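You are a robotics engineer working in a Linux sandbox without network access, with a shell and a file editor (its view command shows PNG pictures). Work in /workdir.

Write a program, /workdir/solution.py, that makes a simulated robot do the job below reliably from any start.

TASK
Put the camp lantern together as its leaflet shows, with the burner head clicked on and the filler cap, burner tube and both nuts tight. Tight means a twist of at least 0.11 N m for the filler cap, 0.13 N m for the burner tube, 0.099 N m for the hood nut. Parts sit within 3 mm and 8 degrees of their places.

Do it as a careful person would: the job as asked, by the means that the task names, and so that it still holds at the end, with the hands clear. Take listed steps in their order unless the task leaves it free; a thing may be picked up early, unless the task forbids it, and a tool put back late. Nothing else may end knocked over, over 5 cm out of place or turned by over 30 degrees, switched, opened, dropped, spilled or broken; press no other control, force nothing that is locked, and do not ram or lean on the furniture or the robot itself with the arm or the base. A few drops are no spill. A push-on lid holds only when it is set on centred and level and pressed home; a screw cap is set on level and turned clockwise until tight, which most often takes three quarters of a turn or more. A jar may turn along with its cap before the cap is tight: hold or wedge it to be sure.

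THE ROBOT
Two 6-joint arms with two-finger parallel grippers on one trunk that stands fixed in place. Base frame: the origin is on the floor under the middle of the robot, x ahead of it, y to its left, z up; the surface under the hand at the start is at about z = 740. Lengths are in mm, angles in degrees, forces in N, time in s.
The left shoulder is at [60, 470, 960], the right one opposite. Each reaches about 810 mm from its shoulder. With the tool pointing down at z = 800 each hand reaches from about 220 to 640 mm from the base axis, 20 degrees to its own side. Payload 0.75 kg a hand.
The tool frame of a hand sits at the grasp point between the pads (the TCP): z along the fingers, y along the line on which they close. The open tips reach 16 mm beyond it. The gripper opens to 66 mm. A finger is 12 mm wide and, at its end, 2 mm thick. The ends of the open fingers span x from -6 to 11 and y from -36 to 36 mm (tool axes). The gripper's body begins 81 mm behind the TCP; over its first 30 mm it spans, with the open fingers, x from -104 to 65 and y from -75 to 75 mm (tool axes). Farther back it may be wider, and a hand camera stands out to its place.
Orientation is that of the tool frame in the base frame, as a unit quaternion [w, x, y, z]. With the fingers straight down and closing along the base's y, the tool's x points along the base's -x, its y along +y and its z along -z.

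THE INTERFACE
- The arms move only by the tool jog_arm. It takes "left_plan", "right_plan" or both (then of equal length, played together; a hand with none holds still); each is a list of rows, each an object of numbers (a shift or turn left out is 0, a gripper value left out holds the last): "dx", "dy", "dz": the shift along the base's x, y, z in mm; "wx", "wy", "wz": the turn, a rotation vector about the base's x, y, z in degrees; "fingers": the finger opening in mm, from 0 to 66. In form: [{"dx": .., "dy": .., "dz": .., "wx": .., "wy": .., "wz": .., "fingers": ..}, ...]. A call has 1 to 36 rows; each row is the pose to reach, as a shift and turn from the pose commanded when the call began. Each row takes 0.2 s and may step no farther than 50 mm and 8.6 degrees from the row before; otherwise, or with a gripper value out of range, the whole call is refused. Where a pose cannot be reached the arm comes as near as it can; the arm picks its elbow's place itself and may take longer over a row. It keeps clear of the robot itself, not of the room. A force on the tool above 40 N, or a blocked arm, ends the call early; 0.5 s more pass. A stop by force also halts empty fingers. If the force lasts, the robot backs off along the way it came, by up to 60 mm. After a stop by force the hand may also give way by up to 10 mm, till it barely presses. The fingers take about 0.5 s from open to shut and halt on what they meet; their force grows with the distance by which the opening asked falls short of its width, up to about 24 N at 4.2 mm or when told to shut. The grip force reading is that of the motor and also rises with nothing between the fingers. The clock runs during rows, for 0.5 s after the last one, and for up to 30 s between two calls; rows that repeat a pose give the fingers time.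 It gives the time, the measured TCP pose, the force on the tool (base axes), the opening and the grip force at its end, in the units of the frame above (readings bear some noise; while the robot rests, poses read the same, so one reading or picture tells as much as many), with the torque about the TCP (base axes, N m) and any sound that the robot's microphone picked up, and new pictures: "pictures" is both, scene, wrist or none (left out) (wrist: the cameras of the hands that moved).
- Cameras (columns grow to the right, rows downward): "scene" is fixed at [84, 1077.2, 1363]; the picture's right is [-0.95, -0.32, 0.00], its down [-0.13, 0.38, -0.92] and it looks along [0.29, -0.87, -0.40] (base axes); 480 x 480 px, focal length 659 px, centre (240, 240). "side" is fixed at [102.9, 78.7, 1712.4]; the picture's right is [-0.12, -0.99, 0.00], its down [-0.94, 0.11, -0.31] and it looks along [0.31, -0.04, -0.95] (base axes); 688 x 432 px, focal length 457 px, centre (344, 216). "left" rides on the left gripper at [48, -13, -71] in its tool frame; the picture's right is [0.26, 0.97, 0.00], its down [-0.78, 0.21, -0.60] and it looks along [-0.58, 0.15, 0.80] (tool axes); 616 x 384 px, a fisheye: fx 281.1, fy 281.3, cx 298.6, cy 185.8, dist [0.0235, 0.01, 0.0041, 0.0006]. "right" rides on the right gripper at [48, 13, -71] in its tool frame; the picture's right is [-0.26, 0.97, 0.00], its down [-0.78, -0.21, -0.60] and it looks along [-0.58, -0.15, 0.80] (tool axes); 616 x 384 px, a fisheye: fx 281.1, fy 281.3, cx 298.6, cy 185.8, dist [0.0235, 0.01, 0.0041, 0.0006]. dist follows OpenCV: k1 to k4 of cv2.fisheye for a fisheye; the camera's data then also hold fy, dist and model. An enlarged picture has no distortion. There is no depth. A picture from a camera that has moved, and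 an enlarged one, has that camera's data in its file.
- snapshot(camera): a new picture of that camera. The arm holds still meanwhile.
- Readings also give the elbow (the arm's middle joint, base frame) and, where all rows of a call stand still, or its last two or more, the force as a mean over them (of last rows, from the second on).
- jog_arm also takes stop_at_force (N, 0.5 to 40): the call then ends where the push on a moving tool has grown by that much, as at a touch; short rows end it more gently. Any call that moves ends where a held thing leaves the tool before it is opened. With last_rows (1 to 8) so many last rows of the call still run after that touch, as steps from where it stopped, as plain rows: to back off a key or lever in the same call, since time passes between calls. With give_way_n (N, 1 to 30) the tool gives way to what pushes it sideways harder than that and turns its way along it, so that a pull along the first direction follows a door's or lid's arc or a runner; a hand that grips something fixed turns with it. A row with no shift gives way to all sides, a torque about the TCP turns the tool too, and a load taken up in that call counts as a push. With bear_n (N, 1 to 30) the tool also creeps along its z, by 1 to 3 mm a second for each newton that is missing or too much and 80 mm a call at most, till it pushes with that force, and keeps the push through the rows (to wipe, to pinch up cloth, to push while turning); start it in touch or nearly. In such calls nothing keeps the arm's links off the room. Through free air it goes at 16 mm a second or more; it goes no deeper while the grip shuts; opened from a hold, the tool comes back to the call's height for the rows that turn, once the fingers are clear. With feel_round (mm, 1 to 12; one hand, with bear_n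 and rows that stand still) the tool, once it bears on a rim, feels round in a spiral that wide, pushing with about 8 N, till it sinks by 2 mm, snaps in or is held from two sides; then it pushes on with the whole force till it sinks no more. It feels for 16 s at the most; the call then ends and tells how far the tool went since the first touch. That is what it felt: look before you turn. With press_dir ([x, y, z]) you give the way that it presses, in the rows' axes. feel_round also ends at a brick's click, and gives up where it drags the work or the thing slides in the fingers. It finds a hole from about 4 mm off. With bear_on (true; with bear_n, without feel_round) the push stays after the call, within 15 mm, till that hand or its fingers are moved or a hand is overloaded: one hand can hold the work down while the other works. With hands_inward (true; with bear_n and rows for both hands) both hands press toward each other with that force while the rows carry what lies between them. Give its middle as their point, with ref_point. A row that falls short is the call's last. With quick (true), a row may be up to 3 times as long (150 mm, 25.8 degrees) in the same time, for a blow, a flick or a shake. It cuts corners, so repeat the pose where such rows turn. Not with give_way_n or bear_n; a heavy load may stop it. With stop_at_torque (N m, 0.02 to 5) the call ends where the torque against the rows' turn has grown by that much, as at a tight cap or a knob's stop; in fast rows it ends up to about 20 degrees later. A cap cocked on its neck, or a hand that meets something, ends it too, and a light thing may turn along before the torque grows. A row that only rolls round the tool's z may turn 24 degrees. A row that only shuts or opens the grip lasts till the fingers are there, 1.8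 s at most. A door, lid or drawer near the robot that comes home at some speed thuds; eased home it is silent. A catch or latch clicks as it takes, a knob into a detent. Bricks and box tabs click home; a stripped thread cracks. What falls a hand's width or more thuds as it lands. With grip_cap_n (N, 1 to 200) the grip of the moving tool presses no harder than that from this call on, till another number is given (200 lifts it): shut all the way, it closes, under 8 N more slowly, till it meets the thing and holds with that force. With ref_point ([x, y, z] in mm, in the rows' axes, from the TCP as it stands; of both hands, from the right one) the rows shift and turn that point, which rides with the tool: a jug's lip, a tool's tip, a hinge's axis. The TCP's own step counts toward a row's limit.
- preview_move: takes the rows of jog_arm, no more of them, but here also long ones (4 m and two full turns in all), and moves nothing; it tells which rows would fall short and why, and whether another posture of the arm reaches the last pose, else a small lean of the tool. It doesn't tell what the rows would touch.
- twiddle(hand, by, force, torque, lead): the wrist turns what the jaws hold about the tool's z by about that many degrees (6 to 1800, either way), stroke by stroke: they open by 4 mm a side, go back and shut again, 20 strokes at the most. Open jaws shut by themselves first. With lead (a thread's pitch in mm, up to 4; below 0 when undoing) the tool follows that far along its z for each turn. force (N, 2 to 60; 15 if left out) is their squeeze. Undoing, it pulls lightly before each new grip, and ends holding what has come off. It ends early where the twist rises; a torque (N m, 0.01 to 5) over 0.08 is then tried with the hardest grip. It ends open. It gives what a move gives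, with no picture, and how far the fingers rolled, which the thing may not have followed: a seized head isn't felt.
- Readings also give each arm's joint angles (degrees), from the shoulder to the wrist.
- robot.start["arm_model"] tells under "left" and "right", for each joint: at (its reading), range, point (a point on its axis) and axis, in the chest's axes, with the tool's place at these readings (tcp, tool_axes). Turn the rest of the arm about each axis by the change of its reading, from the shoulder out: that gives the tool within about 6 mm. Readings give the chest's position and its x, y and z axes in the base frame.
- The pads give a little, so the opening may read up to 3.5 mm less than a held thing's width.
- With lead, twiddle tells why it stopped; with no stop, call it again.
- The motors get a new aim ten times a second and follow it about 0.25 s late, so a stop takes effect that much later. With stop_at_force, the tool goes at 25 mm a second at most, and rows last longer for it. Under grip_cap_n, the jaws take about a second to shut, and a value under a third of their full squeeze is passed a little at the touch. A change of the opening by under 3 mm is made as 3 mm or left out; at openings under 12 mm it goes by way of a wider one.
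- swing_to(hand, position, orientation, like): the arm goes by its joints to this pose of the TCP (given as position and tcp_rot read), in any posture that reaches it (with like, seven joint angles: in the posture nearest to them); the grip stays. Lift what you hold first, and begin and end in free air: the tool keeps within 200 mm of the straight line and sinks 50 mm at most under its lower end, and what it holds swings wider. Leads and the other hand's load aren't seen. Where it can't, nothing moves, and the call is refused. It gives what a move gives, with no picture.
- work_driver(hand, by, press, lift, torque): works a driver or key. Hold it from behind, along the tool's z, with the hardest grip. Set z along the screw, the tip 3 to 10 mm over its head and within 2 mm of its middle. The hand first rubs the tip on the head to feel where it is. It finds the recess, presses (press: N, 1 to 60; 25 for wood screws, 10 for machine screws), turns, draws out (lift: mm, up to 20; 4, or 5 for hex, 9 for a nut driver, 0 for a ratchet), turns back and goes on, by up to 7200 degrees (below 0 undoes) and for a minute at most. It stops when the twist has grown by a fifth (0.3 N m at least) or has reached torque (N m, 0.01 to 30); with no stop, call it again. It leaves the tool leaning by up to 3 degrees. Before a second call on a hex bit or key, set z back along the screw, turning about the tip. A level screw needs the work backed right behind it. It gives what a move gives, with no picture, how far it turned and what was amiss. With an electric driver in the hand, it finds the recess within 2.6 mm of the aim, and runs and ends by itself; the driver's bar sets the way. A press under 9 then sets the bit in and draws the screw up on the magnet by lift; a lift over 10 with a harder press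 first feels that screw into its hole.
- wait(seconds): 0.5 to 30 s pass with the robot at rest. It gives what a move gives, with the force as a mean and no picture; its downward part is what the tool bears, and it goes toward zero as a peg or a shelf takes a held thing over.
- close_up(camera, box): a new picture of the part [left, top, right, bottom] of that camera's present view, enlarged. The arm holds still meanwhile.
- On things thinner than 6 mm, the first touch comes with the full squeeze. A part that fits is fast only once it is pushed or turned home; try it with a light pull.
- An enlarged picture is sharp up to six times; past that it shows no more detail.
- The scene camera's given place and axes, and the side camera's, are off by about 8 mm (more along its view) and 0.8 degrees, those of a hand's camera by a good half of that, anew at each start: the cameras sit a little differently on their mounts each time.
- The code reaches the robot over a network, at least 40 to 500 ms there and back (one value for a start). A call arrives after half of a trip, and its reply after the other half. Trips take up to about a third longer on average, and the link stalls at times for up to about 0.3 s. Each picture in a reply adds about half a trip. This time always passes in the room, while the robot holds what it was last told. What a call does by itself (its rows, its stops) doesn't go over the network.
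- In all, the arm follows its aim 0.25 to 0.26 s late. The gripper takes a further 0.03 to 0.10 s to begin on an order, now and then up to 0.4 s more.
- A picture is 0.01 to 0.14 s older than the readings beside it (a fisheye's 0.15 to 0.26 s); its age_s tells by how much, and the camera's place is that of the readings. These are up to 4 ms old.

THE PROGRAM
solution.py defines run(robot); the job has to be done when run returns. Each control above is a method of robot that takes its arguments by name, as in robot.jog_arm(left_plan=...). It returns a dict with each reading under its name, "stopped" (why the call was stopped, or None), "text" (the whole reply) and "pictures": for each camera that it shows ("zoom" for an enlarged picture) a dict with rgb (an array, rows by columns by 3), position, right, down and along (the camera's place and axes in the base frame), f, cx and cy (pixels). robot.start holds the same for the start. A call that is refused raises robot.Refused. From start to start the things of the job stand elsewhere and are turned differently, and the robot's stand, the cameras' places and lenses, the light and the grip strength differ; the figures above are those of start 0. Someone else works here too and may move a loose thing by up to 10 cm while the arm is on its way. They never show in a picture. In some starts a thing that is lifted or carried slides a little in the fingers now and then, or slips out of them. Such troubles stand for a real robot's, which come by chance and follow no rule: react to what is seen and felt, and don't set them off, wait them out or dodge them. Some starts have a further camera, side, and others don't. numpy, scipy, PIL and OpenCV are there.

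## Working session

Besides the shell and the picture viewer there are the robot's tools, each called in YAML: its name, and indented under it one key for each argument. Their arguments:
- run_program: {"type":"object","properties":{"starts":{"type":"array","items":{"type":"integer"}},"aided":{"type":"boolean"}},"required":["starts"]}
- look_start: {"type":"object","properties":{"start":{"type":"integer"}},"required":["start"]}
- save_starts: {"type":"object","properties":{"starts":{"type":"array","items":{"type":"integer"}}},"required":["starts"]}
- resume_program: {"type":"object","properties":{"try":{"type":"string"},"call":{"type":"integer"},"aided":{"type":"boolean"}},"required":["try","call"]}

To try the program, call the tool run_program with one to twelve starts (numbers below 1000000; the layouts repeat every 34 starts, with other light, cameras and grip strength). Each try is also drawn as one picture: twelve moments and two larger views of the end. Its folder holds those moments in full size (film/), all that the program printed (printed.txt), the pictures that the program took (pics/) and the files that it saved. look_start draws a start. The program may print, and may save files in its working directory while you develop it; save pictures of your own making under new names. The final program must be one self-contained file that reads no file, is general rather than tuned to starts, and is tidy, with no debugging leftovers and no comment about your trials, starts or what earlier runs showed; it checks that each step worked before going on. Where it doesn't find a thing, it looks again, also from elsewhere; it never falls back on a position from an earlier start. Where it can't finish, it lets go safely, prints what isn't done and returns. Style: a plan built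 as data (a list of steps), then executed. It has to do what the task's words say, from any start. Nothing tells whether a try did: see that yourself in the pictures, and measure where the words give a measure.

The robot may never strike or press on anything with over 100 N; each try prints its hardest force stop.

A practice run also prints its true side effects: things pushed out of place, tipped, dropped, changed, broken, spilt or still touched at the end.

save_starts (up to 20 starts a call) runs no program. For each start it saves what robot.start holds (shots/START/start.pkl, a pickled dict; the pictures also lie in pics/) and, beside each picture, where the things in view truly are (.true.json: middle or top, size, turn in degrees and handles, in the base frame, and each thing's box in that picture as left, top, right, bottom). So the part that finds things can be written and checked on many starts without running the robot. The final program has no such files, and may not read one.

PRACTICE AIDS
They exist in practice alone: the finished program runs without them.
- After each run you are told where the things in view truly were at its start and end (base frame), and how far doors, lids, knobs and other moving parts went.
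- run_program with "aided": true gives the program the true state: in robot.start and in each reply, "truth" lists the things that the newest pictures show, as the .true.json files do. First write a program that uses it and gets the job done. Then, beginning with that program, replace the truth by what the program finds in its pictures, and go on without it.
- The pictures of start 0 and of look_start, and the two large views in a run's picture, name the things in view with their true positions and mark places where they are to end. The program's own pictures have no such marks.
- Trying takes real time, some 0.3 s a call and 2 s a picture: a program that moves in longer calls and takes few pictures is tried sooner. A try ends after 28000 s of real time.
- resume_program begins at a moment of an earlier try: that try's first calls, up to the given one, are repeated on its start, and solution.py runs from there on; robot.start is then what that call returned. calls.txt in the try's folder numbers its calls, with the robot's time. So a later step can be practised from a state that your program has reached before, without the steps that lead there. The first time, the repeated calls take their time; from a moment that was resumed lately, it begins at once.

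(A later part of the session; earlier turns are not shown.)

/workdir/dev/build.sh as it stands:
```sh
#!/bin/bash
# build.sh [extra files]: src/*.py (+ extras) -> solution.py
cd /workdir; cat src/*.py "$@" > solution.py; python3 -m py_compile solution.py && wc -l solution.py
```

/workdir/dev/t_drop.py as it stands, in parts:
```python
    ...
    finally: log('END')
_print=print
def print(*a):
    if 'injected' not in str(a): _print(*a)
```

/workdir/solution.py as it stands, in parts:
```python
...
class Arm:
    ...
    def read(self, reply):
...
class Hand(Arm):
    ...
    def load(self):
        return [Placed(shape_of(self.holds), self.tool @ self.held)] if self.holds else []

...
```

run_program:
  starts: [150,151,152,153,154,155,156,157,158,159]
  aided: true

```text
start 150: the program crashed; ended at 0 s after 0 calls; force stops 0; side effects: none; picture: runs/042_start150/film.png
truly, at the start (base frame, mm): pump plunger middle [400.0, 256.0, 770.0], turned -100.0 degrees; slotted collar middle [601.0, 236.0, 754.0], turned -72.0 degrees; lantern frame middle [388.0, -80.0, 782.0], turned -105.0 degrees; hard mantle middle [641.0, 59.0, 754.0], turned -118.0 degrees; glass globe middle [507.0, -261.0, 774.0], turned -96.0 degrees; lantern hood middle [597.0, -151.0, 748.0], turned -102.0 degrees; filler cap middle [389.0, 199.0, 774.0], turned -100.0 degrees; burner tube middle [379.0, 142.0, 781.0], turned -100.0 degrees; burner head middle [454.0, 128.0, 774.0], turned -100.0 degrees; hood nut middle [474.0, 242.0, 777.0], turned -100.0 degrees; hood nut middle [464.0, 185.0, 777.0], turned -100.0 degrees; drilled parts block middle [427.0, 192.0, 757.0], turned -100.0 degrees; lantern tank middle [523.0, 0.0, 789.0], turned -90.0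 degrees; friction plate middle [460.0, -438.0, 754.0], turned -76.0 degrees
truly, at the end (base frame, mm): pump plunger middle [400.0, 256.0, 770.0], turned -100.0 degrees; slotted collar middle [601.0, 236.0, 754.0], turned -72.0 degrees; lantern frame middle [388.0, -80.0, 782.0], turned -105.0 degrees; hard mantle middle [641.0, 59.0, 754.0], turned -118.0 degrees; glass globe middle [507.0, -261.0, 774.0], turned -96.0 degrees; lantern hood middle [597.0, -151.0, 748.0], turned -102.0 degrees; filler cap middle [389.0, 199.0, 774.0], turned -100.0 degrees; burner tube middle [379.0, 142.0, 781.0], turned -100.0 degrees; burner head middle [454.0, 128.0, 774.0], turned -100.0 degrees; hood nut middle [474.0, 242.0, 777.0], turned -100.0 degrees; hood nut middle [464.0, 185.0, 777.0], turned -100.0 degrees; drilled parts block middle [427.0, 192.0, 757.0], turned -100.0 degrees; lantern tank middle [523.0, 0.0, 789.0], turned -90.0 degrees; friction plate middle [460.0, -438.0, 754.0], turned -76.0 degrees
Traceback (most recent call last):
  File "solution.py", line 2186, in run
    for step in PLAN[:2]: carry_out(job,*step)
                          ~~~~~~~~~^^^^^^^^^^^
  File "solution.py", line 2122, in carry_out
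    log('=========',title); save(job,('t' if 'tighten' in title else '')+(thing or (title.split()[0],))[0].replace(' ',''))
    ~~~^^^^^^^^^^^^^^^^^^^
  File "solution.py", line 2037, in log
    def log(*a): print(f'[{_N[0]} {_N[2]:.0f}s]',*a,file=_LOG,flush=True)
                 ~~~~~^^^^^^^^^^^^^^^^^^^^^^^^^^^^^^^^^^^^^^^^^^^^^^^^^^^
TypeError: print() got an unexpected keyword argument 'file'

During handling of the above exception, another exception occurred:

Traceback (most recent call last):
  File "solution.py", line 2196, in run
    except Exception: log(_tb.format_exc()); print(_tb.format_exc()[-300:])
                      ~~~^^^^^^^^^^^^^^^^^^
  File "solution.py", line 2037, in log
    def log(*a): print(f'[{_N[0]} {_N[2]:.0f}s]',*a,file=_LOG,flush=True)
                 ~~~~~^^^^^^^^^^^^^^^^^^^^^^^^^^^^^^^^^^^^^^^^^^^^^^^^^^^
TypeError: print() got an unexpected keyword argument 'file'

During handling of the above exception, another exception occurred:

Traceback (most recent call last):
  File "solution.py", line 2197, in run
    finally: log('END')
             ~~~^^^^^^^
  File "solution.py", line 2037, in log
    def log(*a): print(f'[{_N[0]} {_N[2]:.0f}s]',*a,file=_LOG,flush=True)
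                 ~~~~~^^^^^^^^^^^^^^^^^^^^^^^^^^^^^^^^^^^^^^^^^^^^^^^^^^^
TypeError: print() got an unexpected keyword argument 'file'

start 151: the program crashed; ended at 0 s after 0 calls; force stops 0; side effects: none; picture: runs/042_start151/film.png
truly, at the start (base frame, mm): pump plunger middle [364.0, 236.0, 770.0], turned -80.0 degrees; slotted collar middle [556.0, 171.0, 754.0], turned -111.0 degrees; lantern frame middle [397.0, -134.0, 782.0], turned -68.0 degrees; hard mantle middle [660.0, 49.0, 754.0], turned -104.0 degrees; glass globe middle [586.0, -302.0, 774.0], turned -97.0 degrees; lantern hood middle [544.0, -180.0, 748.0], turned -82.0 degrees; filler cap middle [374.0, 179.0, 774.0], turned -80.0 degrees; burner tube middle [384.0, 122.0, 781.0], turned -80.0 degrees; burner head middle [459.0, 135.0, 774.0], turned -80.0 degrees; hood nut middle [439.0, 249.0, 777.0], turned -80.0 degrees; hood nut middle [449.0, 192.0, 777.0], turned -80.0 degrees; drilled parts block middle [411.0, 186.0, 757.0], turned -80.0 degrees; lantern tank middle [523.0, 0.0, 789.0], turned -90.0 degrees; friction plate middle [460.0, -438.0, 754.0], turned -76.0 degrees
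truly, at the end (base frame, mm): pump plunger middle [364.0, 236.0, 770.0], turned -80.0 degrees; slotted collar middle [556.0, 171.0, 754.0], turned -111.0 degrees; lantern frame middle [397.0, -134.0, 782.0], turned -68.0 degrees; hard mantle middle [660.0, 49.0, 754.0], turned -104.0 degrees; glass globe middle [586.0, -302.0, 774.0], turned -97.0 degrees; lantern hood middle [544.0, -180.0, 748.0], turned -82.0 degrees; filler cap middle [374.0, 179.0, 774.0], turned -80.0 degrees; burner tube middle [384.0, 122.0, 781.0], turned -80.0 degrees; burner head middle [459.0, 135.0, 774.0], turned -80.0 degrees; hood nut middle [439.0, 249.0, 777.0], turned -80.0 degrees; hood nut middle [449.0, 192.0, 777.0], turned -80.0 degrees; drilled parts block middle [411.0, 186.0, 757.0], turned -80.0 degrees; lantern tank middle [523.0, 0.0, 789.0], turned -90.0 degrees; friction plate middle [460.0, -438.0, 754.0], turned -76.0 degrees
Traceback (most recent call last):
  File "solution.py", line 2186, in run
    for step in PLAN[:2]: carry_out(job,*step)
                          ~~~~~~~~~^^^^^^^^^^^
  File "solution.py", line 2122, in carry_out
    log('=========',title); save(job,('t' if 'tighten' in title else '')+(thing or (title.split()[0],))[0].replace(' ',''))
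    ~~~^^^^^^^^^^^^^^^^^^^
  File "solution.py", line 2037, in log
    def log(*a): print(f'[{_N[0]} {_N[2]:.0f}s]',*a,file=_LOG,flush=True)
                 ~~~~~^^^^^^^^^^^^^^^^^^^^^^^^^^^^^^^^^^^^^^^^^^^^^^^^^^^
TypeError: print() got an unexpected keyword argument 'file'

During handling of the above exception, another exception occurred:

Traceback (most recent call last):
  File "solution.py", line 2196, in run
    except Exception: log(_tb.format_exc()); print(_tb.format_exc()[-300:])
                      ~~~^^^^^^^^^^^^^^^^^^
  File "solution.py", line 2037, in log
    def log(*a): print(f'[{_N[0]} {_N[2]:.0f}s]',*a,file=_LOG,flush=True)
                 ~~~~~^^^^^^^^^^^^^^^^^^^^^^^^^^^^^^^^^^^^^^^^^^^^^^^^^^^
TypeError: print() got an unexpected keyword argument 'file'

During handling of the above exception, another exception occurred:

Traceback (most recent call last):
  File "solution.py", line 2197, in run
    finally: log('END')
             ~~~^^^^^^^
  File "solution.py", line 2037, in log
    def log(*a): print(f'[{_N[0]} {_N[2]:.0f}s]',*a,file=_LOG,flush=True)
                 ~~~~~^^^^^^^^^^^^^^^^^^^^^^^^^^^^^^^^^^^^^^^^^^^^^^^^^^^
TypeError: print() got an unexpected keyword argument 'file'

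start 152: the program crashed; ended at 0 s after 0 calls; force stops 0; side effects: none; picture: runs/042_start152/film.png
truly, at the start (base frame, mm): pump plunger middle [420.0, 240.0, 770.0], turned -85.0 degrees; slotted collar middle [601.0, 252.0, 754.0], turned -98.0 degrees; lantern frame middle [360.0, -82.0, 782.0], turned -50.0 degrees; hard mantle middle [587.0, 175.0, 754.0], turned -79.0 degrees; glass globe middle [454.0, -204.0, 774.0], turned -119.0 degrees; lantern hood middle [588.0, -207.0, 748.0], turned -85.0 degrees; filler cap middle [425.0, 182.0, 774.0], turned -85.0 degrees; burner tube middle [431.0, 125.0, 781.0], turned -85.0 degrees; burner head middle [506.0, 132.0, 774.0], turned -85.0 degrees; hood nut middle [495.0, 247.0, 777.0], turned -85.0 degrees; hood nut middle [501.0, 189.0, 777.0], turned -85.0 degrees; lantern tank middle [523.0, 0.0, 789.0], turned -90.0 degrees; drilled parts block middle [463.0, 186.0, 757.0], turned -85.0 degrees
truly, at the end (base frame, mm): pump plunger middle [420.0, 240.0, 770.0], turned -85.0 degrees; slotted collar middle [601.0, 252.0, 754.0], turned -98.0 degrees; lantern frame middle [360.0, -82.0, 782.0], turned -50.0 degrees; hard mantle middle [587.0, 175.0, 754.0], turned -79.0 degrees; glass globe middle [454.0, -204.0, 774.0], turned -119.0 degrees; lantern hood middle [588.0, -207.0, 748.0], turned -85.0 degrees; filler cap middle [425.0, 182.0, 774.0], turned -85.0 degrees; burner tube middle [431.0, 125.0, 781.0], turned -85.0 degrees; burner head middle [506.0, 132.0, 774.0], turned -85.0 degrees; hood nut middle [495.0, 247.0, 777.0], turned -85.0 degrees; hood nut middle [501.0, 189.0, 777.0], turned -85.0 degrees; lantern tank middle [523.0, 0.0, 789.0], turned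 -90.0 degrees; drilled parts block middle [463.0, 186.0, 757.0], turned -85.0 degrees
Traceback (most recent call last):
  File "solution.py", line 2186, in run
    for step in PLAN[:2]: carry_out(job,*step)
                          ~~~~~~~~~^^^^^^^^^^^
  File "solution.py", line 2122, in carry_out
    log('=========',title); save(job,('t' if 'tighten' in title else '')+(thing or (title.split()[0],))[0].replace(' ',''))
    ~~~^^^^^^^^^^^^^^^^^^^
  File "solution.py", line 2037, in log
    def log(*a): print(f'[{_N[0]} {_N[2]:.0f}s]',*a,file=_LOG,flush=True)
                 ~~~~~^^^^^^^^^^^^^^^^^^^^^^^^^^^^^^^^^^^^^^^^^^^^^^^^^^^
TypeError: print() got an unexpected keyword argument 'file'

During handling of the above exception, another exception occurred:

Traceback (most recent call last):
  File "solution.py", line 2196, in run
    except Exception: log(_tb.format_exc()); print(_tb.format_exc()[-300:])
                      ~~~^^^^^^^^^^^^^^^^^^
  File "solution.py", line 2037, in log
    def log(*a): print(f'[{_N[0]} {_N[2]:.0f}s]',*a,file=_LOG,flush=True)
                 ~~~~~^^^^^^^^^^^^^^^^^^^^^^^^^^^^^^^^^^^^^^^^^^^^^^^^^^^
TypeError: print() got an unexpected keyword argument 'file'

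During handling of the above exception, another exception occurred:

Traceback (most recent call last):
  File "solution.py", line 2197, in run
    finally: log('END')
             ~~~^^^^^^^
  File "solution.py", line 2037, in log
    def log(*a): print(f'[{_N[0]} {_N[2]:.0f}s]',*a,file=_LOG,flush=True)
                 ~~~~~^^^^^^^^^^^^^^^^^^^^^^^^^^^^^^^^^^^^^^^^^^^^^^^^^^^
TypeError: print() got an unexpected keyword argument 'file'

start 153: the program crashed; ended at 0 s after 0 calls; force stops 0; side effects: none; picture: runs/042_start153/film.png
truly, at the start (base frame, mm): pump plunger middle [425.0, 250.0, 770.0], turned -77.0 degrees; slotted collar middle [684.0, 218.0, 754.0], turned -105.0 degrees; lantern frame middle [390.0, -27.0, 782.0], turned -82.0 degrees; hard mantle middle [630.0, 56.0, 754.0], turned -62.0 degrees; glass globe middle [479.0, -242.0, 774.0], turned -87.0 degrees; lantern hood middle [609.0, -130.0, 748.0], turned -95.0 degrees; filler cap middle [438.0, 194.0, 774.0], turned -77.0 degrees; burner tube middle [450.0, 137.0, 781.0], turned -77.0 degrees; burner head middle [525.0, 154.0, 774.0], turned -77.0 degrees; hood nut middle [499.0, 267.0, 777.0], turned -77.0 degrees; hood nut middle [512.0, 210.0, 777.0], turned -77.0 degrees; lantern tank middle [523.0, 0.0, 789.0], turned -90.0 degrees; drilled parts block middle [475.0, 202.0, 757.0], turned -77.0 degrees; friction plate middle [460.0, -438.0, 754.0], turned -76.0 degrees
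truly, at the end (base frame, mm): pump plunger middle [425.0, 250.0, 770.0], turned -77.0 degrees; slotted collar middle [684.0, 218.0, 754.0], turned -105.0 degrees; lantern frame middle [390.0, -27.0, 782.0], turned -82.0 degrees; hard mantle middle [630.0, 56.0, 754.0], turned -62.0 degrees; glass globe middle [479.0, -242.0, 774.0], turned -87.0 degrees; lantern hood middle [609.0, -130.0, 748.0], turned -95.0 degrees; filler cap middle [438.0, 194.0, 774.0], turned -77.0 degrees; burner tube middle [450.0, 137.0, 781.0], turned -77.0 degrees; burner head middle [525.0, 154.0, 774.0], turned -77.0 degrees; hood nut middle [499.0, 267.0, 777.0], turned -77.0 degrees; hood nut middle [512.0, 210.0, 777.0], turned -77.0 degrees; lantern tank middle [523.0, 0.0, 789.0], turned -90.0 degrees; drilled parts block middle [475.0, 202.0, 757.0], turned -77.0 degrees; friction plate middle [460.0, -438.0, 754.0], turned -76.0 degrees
Traceback (most recent call last):
  File "solution.py", line 2186, in run
    for step in PLAN[:2]: carry_out(job,*step)
                          ~~~~~~~~~^^^^^^^^^^^
  File "solution.py", line 2122, in carry_out
    log('=========',title); save(job,('t' if 'tighten' in title else '')+(thing or (title.split()[0],))[0].replace(' ',''))
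    ~~~^^^^^^^^^^^^^^^^^^^
  File "solution.py", line 2037, in log
    def log(*a): print(f'[{_N[0]} {_N[2]:.0f}s]',*a,file=_LOG,flush=True)
                 ~~~~~^^^^^^^^^^^^^^^^^^^^^^^^^^^^^^^^^^^^^^^^^^^^^^^^^^^
TypeError: print() got an unexpected keyword argument 'file'

During handling of the above exception, another exception occurred:

Traceback (most recent call last):
  File "solution.py", line 2196, in run
    except Exception: log(_tb.format_exc()); print(_tb.format_exc()[-300:])
                      ~~~^^^^^^^^^^^^^^^^^^
  File "solution.py", line 2037, in log
    def log(*a): print(f'[{_N[0]} {_N[2]:.0f}s]',*a,file=_LOG,flush=True)
                 ~~~~~^^^^^^^^^^^^^^^^^^^^^^^^^^^^^^^^^^^^^^^^^^^^^^^^^^^
TypeError: print() got an unexpected keyword argument 'file'

During handling of the above exception, another exception occurred:

Traceback (most recent call last):
  File "solution.py", line 2197, in run
    finally: log('END')
             ~~~^^^^^^^
  File "solution.py", line 2037, in log
    def log(*a): print(f'[{_N[0]} {_N[2]:.0f}s]',*a,file=_LOG,flush=True)
                 ~~~~~^^^^^^^^^^^^^^^^^^^^^^^^^^^^^^^^^^^^^^^^^^^^^^^^^^^
TypeError: print() got an unexpected keyword argument 'file'

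start 154: the program crashed; ended at 0 s after 0 calls; force stops 0; side effects: none; picture: runs/042_start154/film.png
truly, at the start (base frame, mm): pump plunger middle [380.0, 242.0, 770.0], turned -99.0 degrees; slotted collar middle [581.0, 289.0, 754.0], turned -67.0 degrees; lantern frame middle [441.0, -91.0, 782.0], turned -103.0 degrees; hard mantle middle [691.0, 158.0, 754.0], turned -60.0 degrees; glass globe middle [624.0, -249.0, 774.0], turned -64.0 degrees; lantern hood middle [590.0, -97.0, 748.0], turned -64.0 degrees; filler cap middle [371.0, 185.0, 774.0], turned -99.0 degrees; burner tube middle [362.0, 127.0, 781.0], turned -99.0 degrees; burner head middle [437.0, 115.0, 774.0], turned -99.0 degrees; hood nut middle [455.0, 230.0, 777.0], turned -99.0 degrees; hood nut middle [446.0, 172.0, 777.0], turned -99.0 degrees; drilled parts block middle [408.0, 179.0, 757.0], turned -99.0 degrees; lantern tank middle [573.0, 50.0, 789.0], turned -90.0 degrees; friction plate middle [510.0, -388.0, 754.0], turned -76.0 degrees
truly, at the end (base frame, mm): pump plunger middle [380.0, 242.0, 770.0], turned -99.0 degrees; slotted collar middle [581.0, 289.0, 754.0], turned -67.0 degrees; lantern frame middle [441.0, -91.0, 782.0], turned -103.0 degrees; hard mantle middle [691.0, 158.0, 754.0], turned -60.0 degrees; glass globe middle [624.0, -249.0, 774.0], turned -64.0 degrees; lantern hood middle [590.0, -97.0, 748.0], turned -64.0 degrees; filler cap middle [371.0, 185.0, 774.0], turned -99.0 degrees; burner tube middle [362.0, 127.0, 781.0], turned -99.0 degrees; burner head middle [437.0, 115.0, 774.0], turned -99.0 degrees; hood nut middle [455.0, 230.0, 777.0], turned -99.0 degrees; hood nut middle [446.0, 172.0, 777.0], turned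 -99.0 degrees; drilled parts block middle [408.0, 179.0, 757.0], turned -99.0 degrees; lantern tank middle [573.0, 50.0, 789.0], turned -90.0 degrees; friction plate middle [510.0, -388.0, 754.0], turned -76.0 degrees
Traceback (most recent call last):
  File "solution.py", line 2186, in run
    for step in PLAN[:2]: carry_out(job,*step)
                          ~~~~~~~~~^^^^^^^^^^^
  File "solution.py", line 2122, in carry_out
    log('=========',title); save(job,('t' if 'tighten' in title else '')+(thing or (title.split()[0],))[0].replace(' ',''))
    ~~~^^^^^^^^^^^^^^^^^^^
  File "solution.py", line 2037, in log
    def log(*a): print(f'[{_N[0]} {_N[2]:.0f}s]',*a,file=_LOG,flush=True)
                 ~~~~~^^^^^^^^^^^^^^^^^^^^^^^^^^^^^^^^^^^^^^^^^^^^^^^^^^^
TypeError: print() got an unexpected keyword argument 'file'

During handling of the above exception, another exception occurred:

Traceback (most recent call last):
  File "solution.py", line 2196, in run
    except Exception: log(_tb.format_exc()); print(_tb.format_exc()[-300:])
                      ~~~^^^^^^^^^^^^^^^^^^
  File "solution.py", line 2037, in log
    def log(*a): print(f'[{_N[0]} {_N[2]:.0f}s]',*a,file=_LOG,flush=True)
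                 ~~~~~^^^^^^^^^^^^^^^^^^^^^^^^^^^^^^^^^^^^^^^^^^^^^^^^^^^
TypeError: print() got an unexpected keyword argument 'file'

During handling of the above exception, another exception occurred:

Traceback (most recent call last):
  File "solution.py", line 2197, in run
    finally: log('END')
             ~~~^^^^^^^
  File "solution.py", line 2037, in log
    def log(*a): print(f'[{_N[0]} {_N[2]:.0f}s]',*a,file=_LOG,flush=True)
                 ~~~~~^^^^^^^^^^^^^^^^^^^^^^^^^^^^^^^^^^^^^^^^^^^^^^^^^^^
TypeError: print() got an unexpected keyword argument 'file'

start 155: the program crashed; ended at 0 s after 0 calls; force stops 0; side effects: none; picture: runs/042_start155/film.png
truly, at the start (base frame, mm): pump plunger middle [372.0, 196.0, 770.0], turned -89.0 degrees; slotted collar middle [588.0, 244.0, 754.0], turned -84.0 degrees; lantern frame middle [411.0, -118.0, 782.0], turned -62.0 degrees; hard mantle middle [640.0, 172.0, 754.0], turned -56.0 degrees; glass globe middle [556.0, -136.0, 774.0], turned -111.0 degrees; lantern hood middle [665.0, -200.0, 748.0], turned -101.0 degrees; filler cap middle [373.0, 138.0, 774.0], turned -89.0 degrees; burner tube middle [375.0, 80.0, 781.0], turned -89.0 degrees; burner head middle [451.0, 81.0, 774.0], turned -89.0 degrees; hood nut middle [448.0, 197.0, 777.0], turned -89.0 degrees; hood nut middle [449.0, 139.0, 777.0], turned -89.0 degrees; drilled parts block middle [411.0, 138.0, 757.0], turned -89.0 degrees; lantern tank middle [573.0, 0.0, 789.0], turned -90.0 degrees; friction plate middle [510.0, -438.0, 754.0], turned -76.0 degrees
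truly, at the end (base frame, mm): pump plunger middle [372.0, 196.0, 770.0], turned -89.0 degrees; slotted collar middle [588.0, 244.0, 754.0], turned -84.0 degrees; lantern frame middle [411.0, -118.0, 782.0], turned -62.0 degrees; hard mantle middle [640.0, 172.0, 754.0], turned -56.0 degrees; glass globe middle [556.0, -136.0, 774.0], turned -111.0 degrees; lantern hood middle [665.0, -200.0, 748.0], turned -101.0 degrees; filler cap middle [373.0, 138.0, 774.0], turned -89.0 degrees; burner tube middle [375.0, 80.0, 781.0], turned -89.0 degrees; burner head middle [451.0, 81.0, 774.0], turned -89.0 degrees; hood nut middle [448.0, 197.0, 777.0], turned -89.0 degrees; hood nut middle [449.0, 139.0, 777.0], turned -89.0 degrees; drilled parts block middle [411.0, 138.0, 757.0], turned -89.0 degrees; lantern tank middle [573.0, 0.0, 789.0], turned -90.0 degrees; friction plate middle [510.0, -438.0, 754.0], turned -76.0 degrees
Traceback (most recent call last):
  File "solution.py", line 2186, in run
    for step in PLAN[:2]: carry_out(job,*step)
                          ~~~~~~~~~^^^^^^^^^^^
  File "solution.py", line 2122, in carry_out
    log('=========',title); save(job,('t' if 'tighten' in title else '')+(thing or (title.split()[0],))[0].replace(' ',''))
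    ~~~^^^^^^^^^^^^^^^^^^^
  File "solution.py", line 2037, in log
    def log(*a): print(f'[{_N[0]} {_N[2]:.0f}s]',*a,file=_LOG,flush=True)
                 ~~~~~^^^^^^^^^^^^^^^^^^^^^^^^^^^^^^^^^^^^^^^^^^^^^^^^^^^
TypeError: print() got an unexpected keyword argument 'file'

During handling of the above exception, another exception occurred:

Traceback (most recent call last):
  File "solution.py", line 2196, in run
    except Exception: log(_tb.format_exc()); print(_tb.format_exc()[-300:])
                      ~~~^^^^^^^^^^^^^^^^^^
  File "solution.py", line 2037, in log
    def log(*a): print(f'[{_N[0]} {_N[2]:.0f}s]',*a,file=_LOG,flush=True)
                 ~~~~~^^^^^^^^^^^^^^^^^^^^^^^^^^^^^^^^^^^^^^^^^^^^^^^^^^^
TypeError: print() got an unexpected keyword argument 'file'

During handling of the above exception, another exception occurred:

Traceback (most recent call last):
  File "solution.py", line 2197, in run
    finally: log('END')
             ~~~^^^^^^^
  File "solution.py", line 2037, in log
    def log(*a): print(f'[{_N[0]} {_N[2]:.0f}s]',*a,file=_LOG,flush=True)
                 ~~~~~^^^^^^^^^^^^^^^^^^^^^^^^^^^^^^^^^^^^^^^^^^^^^^^^^^^
TypeError: print() got an unexpected keyword argument 'file'

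start 156: the program crashed; ended at 0 s after 0 calls; force stops 0; side effects: none; picture: runs/042_start156/film.png
truly, at the start (base frame, mm): pump plunger middle [374.0, 217.0, 770.0], turned -63.0 degrees; slotted collar middle [613.0, 192.0, 754.0], turned -84.0 degrees; lantern frame middle [338.0, -15.0, 782.0], turned -97.0 degrees; hard mantle middle [620.0, 122.0, 754.0], turned -71.0 degrees; glass globe middle [502.0, -227.0, 774.0], turned -70.0 degrees; lantern hood middle [611.0, -157.0, 748.0], turned -96.0 degrees; filler cap middle [401.0, 166.0, 774.0], turned -63.0 degrees; burner tube middle [427.0, 114.0, 781.0], turned -63.0 degrees; burner head middle [495.0, 149.0, 774.0], turned -63.0 degrees; hood nut middle [442.0, 252.0, 777.0], turned -63.0 degrees; hood nut middle [468.0, 201.0, 777.0], turned -63.0 degrees; lantern tank middle [523.0, 0.0, 789.0], turned -90.0 degrees; drilled parts block middle [434.0, 183.0, 757.0], turned -63.0 degrees; friction plate middle [460.0, -438.0, 754.0], turned -76.0 degrees
truly, at the end (base frame, mm): pump plunger middle [374.0, 217.0, 770.0], turned -63.0 degrees; slotted collar middle [613.0, 192.0, 754.0], turned -84.0 degrees; lantern frame middle [338.0, -15.0, 782.0], turned -97.0 degrees; hard mantle middle [620.0, 122.0, 754.0], turned -71.0 degrees; glass globe middle [502.0, -227.0, 774.0], turned -70.0 degrees; lantern hood middle [611.0, -157.0, 748.0], turned -96.0 degrees; filler cap middle [401.0, 166.0, 774.0], turned -63.0 degrees; burner tube middle [427.0, 114.0, 781.0], turned -63.0 degrees; burner head middle [495.0, 149.0, 774.0], turned -63.0 degrees; hood nut middle [442.0, 252.0, 777.0], turned -63.0 degrees; hood nut middle [468.0, 201.0, 777.0], turned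 -63.0 degrees; lantern tank middle [523.0, 0.0, 789.0], turned -90.0 degrees; drilled parts block middle [434.0, 183.0, 757.0], turned -63.0 degrees; friction plate middle [460.0, -438.0, 754.0], turned -76.0 degrees
Traceback (most recent call last):
  File "solution.py", line 2186, in run
    for step in PLAN[:2]: carry_out(job,*step)
                          ~~~~~~~~~^^^^^^^^^^^
  File "solution.py", line 2122, in carry_out
    log('=========',title); save(job,('t' if 'tighten' in title else '')+(thing or (title.split()[0],))[0].replace(' ',''))
    ~~~^^^^^^^^^^^^^^^^^^^
  File "solution.py", line 2037, in log
    def log(*a): print(f'[{_N[0]} {_N[2]:.0f}s]',*a,file=_LOG,flush=True)
                 ~~~~~^^^^^^^^^^^^^^^^^^^^^^^^^^^^^^^^^^^^^^^^^^^^^^^^^^^
TypeError: print() got an unexpected keyword argument 'file'

During handling of the above exception, another exception occurred:

Traceback (most recent call last):
  File "solution.py", line 2196, in run
    except Exception: log(_tb.format_exc()); print(_tb.format_exc()[-300:])
                      ~~~^^^^^^^^^^^^^^^^^^
  File "solution.py", line 2037, in log
    def log(*a): print(f'[{_N[0]} {_N[2]:.0f}s]',*a,file=_LOG,flush=True)
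                 ~~~~~^^^^^^^^^^^^^^^^^^^^^^^^^^^^^^^^^^^^^^^^^^^^^^^^^^^
TypeError: print() got an unexpected keyword argument 'file'

During handling of the above exception, another exception occurred:

Traceback (most recent call last):
  File "solution.py", line 2197, in run
    finally: log('END')
             ~~~^^^^^^^
  File "solution.py", line 2037, in log
    def log(*a): print(f'[{_N[0]} {_N[2]:.0f}s]',*a,file=_LOG,flush=True)
                 ~~~~~^^^^^^^^^^^^^^^^^^^^^^^^^^^^^^^^^^^^^^^^^^^^^^^^^^^
TypeError: print() got an unexpected keyword argument 'file'

start 157: the program crashed; ended at 0 s after 0 calls; force stops 0; side effects: none; picture: runs/042_start157/film.png
truly, at the start (base frame, mm): pump plunger middle [511.0, 297.0, 770.0], turned -92.0 degrees; slotted collar middle [711.0, 246.0, 754.0], turned -87.0 degrees; lantern frame middle [440.0, -88.0, 782.0], turned -111.0 degrees; hard mantle middle [666.0, 184.0, 754.0], turned -110.0 degrees; glass globe middle [596.0, -250.0, 774.0], turned -91.0 degrees; lantern hood middle [614.0, -104.0, 748.0], turned -73.0 degrees; filler cap middle [509.0, 239.0, 774.0], turned -92.0 degrees; burner tube middle [507.0, 181.0, 781.0], turned -92.0 degrees; burner head middle [583.0, 178.0, 774.0], turned -92.0 degrees; hood nut middle [587.0, 294.0, 777.0], turned -92.0 degrees; hood nut middle [585.0, 236.0, 777.0], turned -92.0 degrees; drilled parts block middle [547.0, 237.0, 757.0], turned -92.0 degrees; lantern tank middle [573.0, 50.0, 789.0], turned -90.0 degrees; friction plate middle [510.0, -388.0, 754.0], turned -76.0 degrees
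truly, at the end (base frame, mm): pump plunger middle [511.0, 297.0, 770.0], turned -92.0 degrees; slotted collar middle [711.0, 246.0, 754.0], turned -87.0 degrees; lantern frame middle [440.0, -88.0, 782.0], turned -111.0 degrees; hard mantle middle [666.0, 184.0, 754.0], turned -110.0 degrees; glass globe middle [596.0, -250.0, 774.0], turned -91.0 degrees; lantern hood middle [614.0, -104.0, 748.0], turned -73.0 degrees; filler cap middle [509.0, 239.0, 774.0], turned -92.0 degrees; burner tube middle [507.0, 181.0, 781.0], turned -92.0 degrees; burner head middle [583.0, 178.0, 774.0], turned -92.0 degrees; hood nut middle [587.0, 294.0, 777.0], turned -92.0 degrees; hood nut middle [585.0, 236.0, 777.0], turned -92.0 degrees; drilled parts block middle [547.0, 237.0, 757.0], turned -92.0 degrees; lantern tank middle [573.0, 50.0, 789.0], turned -90.0 degrees; friction plate middle [510.0, -388.0, 754.0], turned -76.0 degrees
Traceback (most recent call last):
  File "solution.py", line 2186, in run
    for step in PLAN[:2]: carry_out(job,*step)
                          ~~~~~~~~~^^^^^^^^^^^
  File "solution.py", line 2122, in carry_out
    log('=========',title); save(job,('t' if 'tighten' in title else '')+(thing or (title.split()[0],))[0].replace(' ',''))
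    ~~~^^^^^^^^^^^^^^^^^^^
  File "solution.py", line 2037, in log
    def log(*a): print(f'[{_N[0]} {_N[2]:.0f}s]',*a,file=_LOG,flush=True)
                 ~~~~~^^^^^^^^^^^^^^^^^^^^^^^^^^^^^^^^^^^^^^^^^^^^^^^^^^^
TypeError: print() got an unexpected keyword argument 'file'

During handling of the above exception, another exception occurred:

Traceback (most recent call last):
  File "solution.py", line 2196, in run
    except Exception: log(_tb.format_exc()); print(_tb.format_exc()[-300:])
                      ~~~^^^^^^^^^^^^^^^^^^
  File "solution.py", line 2037, in log
    def log(*a): print(f'[{_N[0]} {_N[2]:.0f}s]',*a,file=_LOG,flush=True)
                 ~~~~~^^^^^^^^^^^^^^^^^^^^^^^^^^^^^^^^^^^^^^^^^^^^^^^^^^^
TypeError: print() got an unexpected keyword argument 'file'

During handling of the above exception, another exception occurred:

Traceback (most recent call last):
  File "solution.py", line 2197, in run
    finally: log('END')
             ~~~^^^^^^^
  File "solution.py", line 2037, in log
    def log(*a): print(f'[{_N[0]} {_N[2]:.0f}s]',*a,file=_LOG,flush=True)
                 ~~~~~^^^^^^^^^^^^^^^^^^^^^^^^^^^^^^^^^^^^^^^^^^^^^^^^^^^
TypeError: print() got an unexpected keyword argument 'file'

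start 158: the program crashed; ended at 0 s after 0 calls; force stops 0; side effects: none; picture: runs/042_start158/film.png
truly, at the start (base frame, mm): pump plunger middle [406.0, 304.0, 770.0], turned -89.0 degrees; slotted collar middle [628.0, 247.0, 754.0], turned -96.0 degrees; lantern frame middle [366.0, -59.0, 782.0], turned -75.0 degrees; hard mantle middle [560.0, 218.0, 754.0], turned -87.0 degrees; glass globe middle [496.0, -169.0, 774.0], turned -108.0 degrees; lantern hood middle [611.0, -110.0, 748.0], turned -83.0 degrees; filler cap middle [407.0, 246.0, 774.0], turned -89.0 degrees; burner tube middle [408.0, 188.0, 781.0], turned -89.0 degrees; burner head middle [484.0, 190.0, 774.0], turned -89.0 degrees; hood nut middle [482.0, 306.0, 777.0], turned -89.0 degrees; hood nut middle [483.0, 248.0, 777.0], turned -89.0 degrees; lantern tank middle [523.0, 50.0, 789.0], turned -90.0 degrees; drilled parts block middle [445.0, 247.0, 757.0], turned -89.0 degrees; friction plate middle [460.0, -388.0, 754.0], turned -76.0 degrees
truly, at the end (base frame, mm): pump plunger middle [406.0, 304.0, 770.0], turned -89.0 degrees; slotted collar middle [628.0, 247.0, 754.0], turned -96.0 degrees; lantern frame middle [366.0, -59.0, 782.0], turned -75.0 degrees; hard mantle middle [560.0, 218.0, 754.0], turned -87.0 degrees; glass globe middle [496.0, -169.0, 774.0], turned -108.0 degrees; lantern hood middle [611.0, -110.0, 748.0], turned -83.0 degrees; filler cap middle [407.0, 246.0, 774.0], turned -89.0 degrees; burner tube middle [408.0, 188.0, 781.0], turned -89.0 degrees; burner head middle [484.0, 190.0, 774.0], turned -89.0 degrees; hood nut middle [482.0, 306.0, 777.0], turned -89.0 degrees; hood nut middle [483.0, 248.0, 777.0], turned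 -89.0 degrees; lantern tank middle [523.0, 50.0, 789.0], turned -90.0 degrees; drilled parts block middle [445.0, 247.0, 757.0], turned -89.0 degrees; friction plate middle [460.0, -388.0, 754.0], turned -76.0 degrees
Traceback (most recent call last):
  File "solution.py", line 2186, in run
    for step in PLAN[:2]: carry_out(job,*step)
                          ~~~~~~~~~^^^^^^^^^^^
  File "solution.py", line 2122, in carry_out
    log('=========',title); save(job,('t' if 'tighten' in title else '')+(thing or (title.split()[0],))[0].replace(' ',''))
    ~~~^^^^^^^^^^^^^^^^^^^
  File "solution.py", line 2037, in log
    def log(*a): print(f'[{_N[0]} {_N[2]:.0f}s]',*a,file=_LOG,flush=True)
                 ~~~~~^^^^^^^^^^^^^^^^^^^^^^^^^^^^^^^^^^^^^^^^^^^^^^^^^^^
TypeError: print() got an unexpected keyword argument 'file'

During handling of the above exception, another exception occurred:

Traceback (most recent call last):
  File "solution.py", line 2196, in run
    except Exception: log(_tb.format_exc()); print(_tb.format_exc()[-300:])
                      ~~~^^^^^^^^^^^^^^^^^^
  File "solution.py", line 2037, in log
    def log(*a): print(f'[{_N[0]} {_N[2]:.0f}s]',*a,file=_LOG,flush=True)
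                 ~~~~~^^^^^^^^^^^^^^^^^^^^^^^^^^^^^^^^^^^^^^^^^^^^^^^^^^^
TypeError: print() got an unexpected keyword argument 'file'

During handling of the above exception, another exception occurred:

Traceback (most recent call last):
  File "solution.py", line 2197, in run
    finally: log('END')
             ~~~^^^^^^^
  File "solution.py", line 2037, in log
    def log(*a): print(f'[{_N[0]} {_N[2]:.0f}s]',*a,file=_LOG,flush=True)
                 ~~~~~^^^^^^^^^^^^^^^^^^^^^^^^^^^^^^^^^^^^^^^^^^^^^^^^^^^
TypeError: print() got an unexpected keyword argument 'file'

start 159: the program crashed; ended at 0 s after 0 calls; force stops 0; side effects: none; picture: runs/042_start159/film.png
truly, at the start (base frame, mm): pump plunger middle [482.0, 226.0, 770.0], turned -89.0 degrees; slotted collar middle [668.0, 239.0, 754.0], turned -80.0 degrees; lantern frame middle [480.0, -137.0, 782.0], turned -71.0 degrees; hard mantle middle [668.0, 116.0, 754.0], turned -68.0 degrees; glass globe middle [591.0, -295.0, 774.0], turned -62.0 degrees; lantern hood middle [621.0, -148.0, 748.0], turned -96.0 degrees; filler cap middle [483.0, 168.0, 774.0], turned -89.0 degrees; burner tube middle [484.0, 110.0, 781.0], turned -89.0 degrees; burner head middle [560.0, 112.0, 774.0], turned -89.0 degrees; hood nut middle [558.0, 228.0, 777.0], turned -89.0 degrees; hood nut middle [559.0, 170.0, 777.0], turned -89.0 degrees; lantern tank middle [523.0, 0.0, 789.0], turned -90.0 degrees; drilled parts block middle [521.0, 169.0, 757.0], turned -89.0 degrees; friction plate middle [460.0, -438.0, 754.0], turned -76.0 degrees
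truly, at the end (base frame, mm): pump plunger middle [482.0, 226.0, 770.0], turned -89.0 degrees; slotted collar middle [668.0, 239.0, 754.0], turned -80.0 degrees; lantern frame middle [480.0, -137.0, 782.0], turned -71.0 degrees; hard mantle middle [668.0, 116.0, 754.0], turned -68.0 degrees; glass globe middle [591.0, -295.0, 774.0], turned -62.0 degrees; lantern hood middle [621.0, -148.0, 748.0], turned -96.0 degrees; filler cap middle [483.0, 168.0, 774.0], turned -89.0 degrees; burner tube middle [484.0, 110.0, 781.0], turned -89.0 degrees; burner head middle [560.0, 112.0, 774.0], turned -89.0 degrees; hood nut middle [558.0, 228.0, 777.0], turned -89.0 degrees; hood nut middle [559.0, 170.0, 777.0], turned -89.0 degrees; lantern tank middle [523.0, 0.0, 789.0], turned -90.0 degrees; drilled parts block middle [521.0, 169.0, 757.0], turned -89.0 degrees; friction plate middle [460.0, -438.0, 754.0], turned -76.0 degrees
Traceback (most recent call last):
  File "solution.py", line 2186, in run
    for step in PLAN[:2]: carry_out(job,*step)
                          ~~~~~~~~~^^^^^^^^^^^
  File "solution.py", line 2122, in carry_out
    log('=========',title); save(job,('t' if 'tighten' in title else '')+(thing or (title.split()[0],))[0].replace(' ',''))
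    ~~~^^^^^^^^^^^^^^^^^^^
  File "solution.py", line 2037, in log
    def log(*a): print(f'[{_N[0]} {_N[2]:.0f}s]',*a,file=_LOG,flush=True)
                 ~~~~~^^^^^^^^^^^^^^^^^^^^^^^^^^^^^^^^^^^^^^^^^^^^^^^^^^^
TypeError: print() got an unexpected keyword argument 'file'

During handling of the above exception, another exception occurred:

Traceback (most recent call last):
  File "solution.py", line 2196, in run
    except Exception: log(_tb.format_exc()); print(_tb.format_exc()[-300:])
                      ~~~^^^^^^^^^^^^^^^^^^
  File "solution.py", line 2037, in log
    def log(*a): print(f'[{_N[0]} {_N[2]:.0f}s]',*a,file=_LOG,flush=True)
                 ~~~~~^^^^^^^^^^^^^^^^^^^^^^^^^^^^^^^^^^^^^^^^^^^^^^^^^^^
TypeError: print() got an unexpected keyword argument 'file'

During handling of the above exception, another exception occurred:

Traceback (most recent call last):
  File "solution.py", line 2197, in run
    finally: log('END')
             ~~~^^^^^^^
  File "solution.py", line 2037, in log
    def log(*a): print(f'[{_N[0]} {_N[2]:.0f}s]',*a,file=_LOG,flush=True)
                 ~~~~~^^^^^^^^^^^^^^^^^^^^^^^^^^^^^^^^^^^^^^^^^^^^^^^^^^^
TypeError: print() got an unexpected keyword argument 'file'
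```

```bash
cd /workdir; python3 - <<'EOF'
p='/workdir/dev/t_drop.py';s=open(p).read()
s=s[:s.index('_print=print')];open(p,'w').write(s)
EOF
cat > dev/smoke.py <<'EOF'
# runs solution.py against a stub robot up to its first call; also pyflakes-like name check
import sys,os,pickle,runpy,ast,builtins,symtable
os.makedirs('/tmp/smoke',exist_ok=True);os.chdir('/tmp/smoke')
class Stop(BaseException): pass
class R:
    start=pickle.load(open('/workdir/shots/0/start.pkl','rb'))
    class Refused(Exception): pass
    def __getattr__(s,n):
        def f(**k): raise Stop(n)
        return f
g=runpy.run_path('/workdir/solution.py')
def walk(t):
    for s in t.get_symbols():
        if s.is_global() and s.is_referenced() and s.get_name() not in g and not hasattr(builtins,s.get_name()): print('undefined',s.get_name(),'in',t.get_name())
    for c in t.get_children(): walk(c)
walk(symtable.symtable(open('/workdir/solution.py').read(),'s','exec'))
try: g['run'](R()); print('returned without a call')
except Stop as e: print('ok up to',e)
EOF
dev/build.sh dev/debug.py dev/t_drop.py; python3 dev/smoke.py
```

```text
2197 solution.py
undefined radius in top
undefined count in top
undefined k in top
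undefined BLOB in run
undefined FIRST in run
undefined LAST in run
undefined _RNG in drop_once
undefined _RNG in run
ok up to jog_arm
```

```bash
cd /workdir; ls runs | tail -20; wc -l src/*; python3 dev/smoke.py | tail -3; cat dev/t_drop.py
```

```text
041_start140
041_start141
041_start142
041_start143
041_start144
041_start145
041_start146
041_start147
041_start148
041_start149
042_start150
042_start151
042_start152
042_start153
042_start154
042_start155
042_start156
042_start157
042_start158
042_start159
   86 src/a_head.py
  393 src/b_vision.py
  145 src/c_shapes.py
  214 src/d_arm.py
  112 src/e_hand.py
   84 src/f_search.py
  359 src/g_scene.py
  340 src/h_job.py
  297 src/i_build.py
 2030 total
undefined _RNG in drop_once
undefined _RNG in run
ok up to jog_arm

# ---- dev: injected drops and their recovery
import zlib as _zl
_DROPPED={}
def grab(job,name):
    if not job.holder(name):
        hand,grip=job.bring_near(name); job.take(hand,name,grip)
def drop_once(job,name):
    if name in _DROPPED: return
    rng=_RNG; sc=job.scene; hand=job.holder(name); _DROPPED[name]=sc.last[name]
    src=sc.last[name][:3,3]; pts=sc.points(); load=Hull(apply(hand.held,skin_of(name)),True)
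    for k in range(400):
        t=rng.uniform(0.05,.55); p=src+t*(sc.at('tank')[:3,3]-src)+rng.normal(0,12+k/20,3); p[2]=src[2]+rng.uniform(60,140)
        ax=unit([*rng.normal(0,1,2),0]); ang=rng.uniform(3,{'globe':30,'mantle':30,'collar':25}.get(name,12))
        T=pose(p,ax*ang)@upright((0,0,0),yaw_of(hand.tool@hand.held))@inv(hand.held)
        if hand.links.room(hand.angles(T))>5 and sc.clearance(hand.side,T,hand.gap,pts,load)>15 and norm(p[:2]-sc.at('tank')[:2,3])>110: break
    job.travel(hand,T); hand.grip(min(hand.gap+14,66)); job.lift(hand,20,15); hand.grip(0)
    r=job.robot.snapshot(camera=hand.side)
    log('DROP',name,p,[(t['centre'],t.get('tilt')) for t in r.get('truth',[]) if kind_of(name) in t['name']])
    raise Trouble('injected drop')
def park(job,name):
    hand=job.holder(name); log('RECOVERED',name)
    job.put_down(hand,spot_for(job,hand,name))
def spot_for(job,hand,name):
    sc=job.scene; sc.put(name,_DROPPED[name]); S=[_DROPPED[name][:3,3],*free_spots(sc,[hand],name)]; sc.remove(name); pts=sc.points()
    for p in S:
        v,y=max((merit(sc,hand,[pose((0,0,z))@upright(p,y)@inv(hand.held) for z in(0,35)],min(hand.gap+16,66),pts),y) for y in range(0,360,15))
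        if v>12: return upright(p,y)
    return upright(p,y)
def run(robot):
    global _RNG
    _RNG=np.random.default_rng(_zl.crc32(np.asarray(robot.start['pictures']['left']['rgb']).tobytes()))
    robot=Rec(robot)
    try:
        job=Assembly(robot); sc=job.scene
        for step in PLAN[:2]: carry_out(job,*step)
        for name in _RNG.permutation(['collar','mantle','globe','frame','hood']):
            name=str(name)
            Scene.seat=lambda s,n:pose(PARTS[n].seat)
            if not carry_out(job,'drop '+name,(grab,drop_once,park),name):
                log('GAVE UP',name); job.get_free(); sc.last.pop(name,None)
                for h in job.hands:
                    if h.holds: h.grip(66); h.holds=None
            if _N[2]>1100: break
        job.withdraw()
    except Exception: log(_tb.format_exc()); print(_tb.format_exc()[-300:])
    finally: log('END')
```

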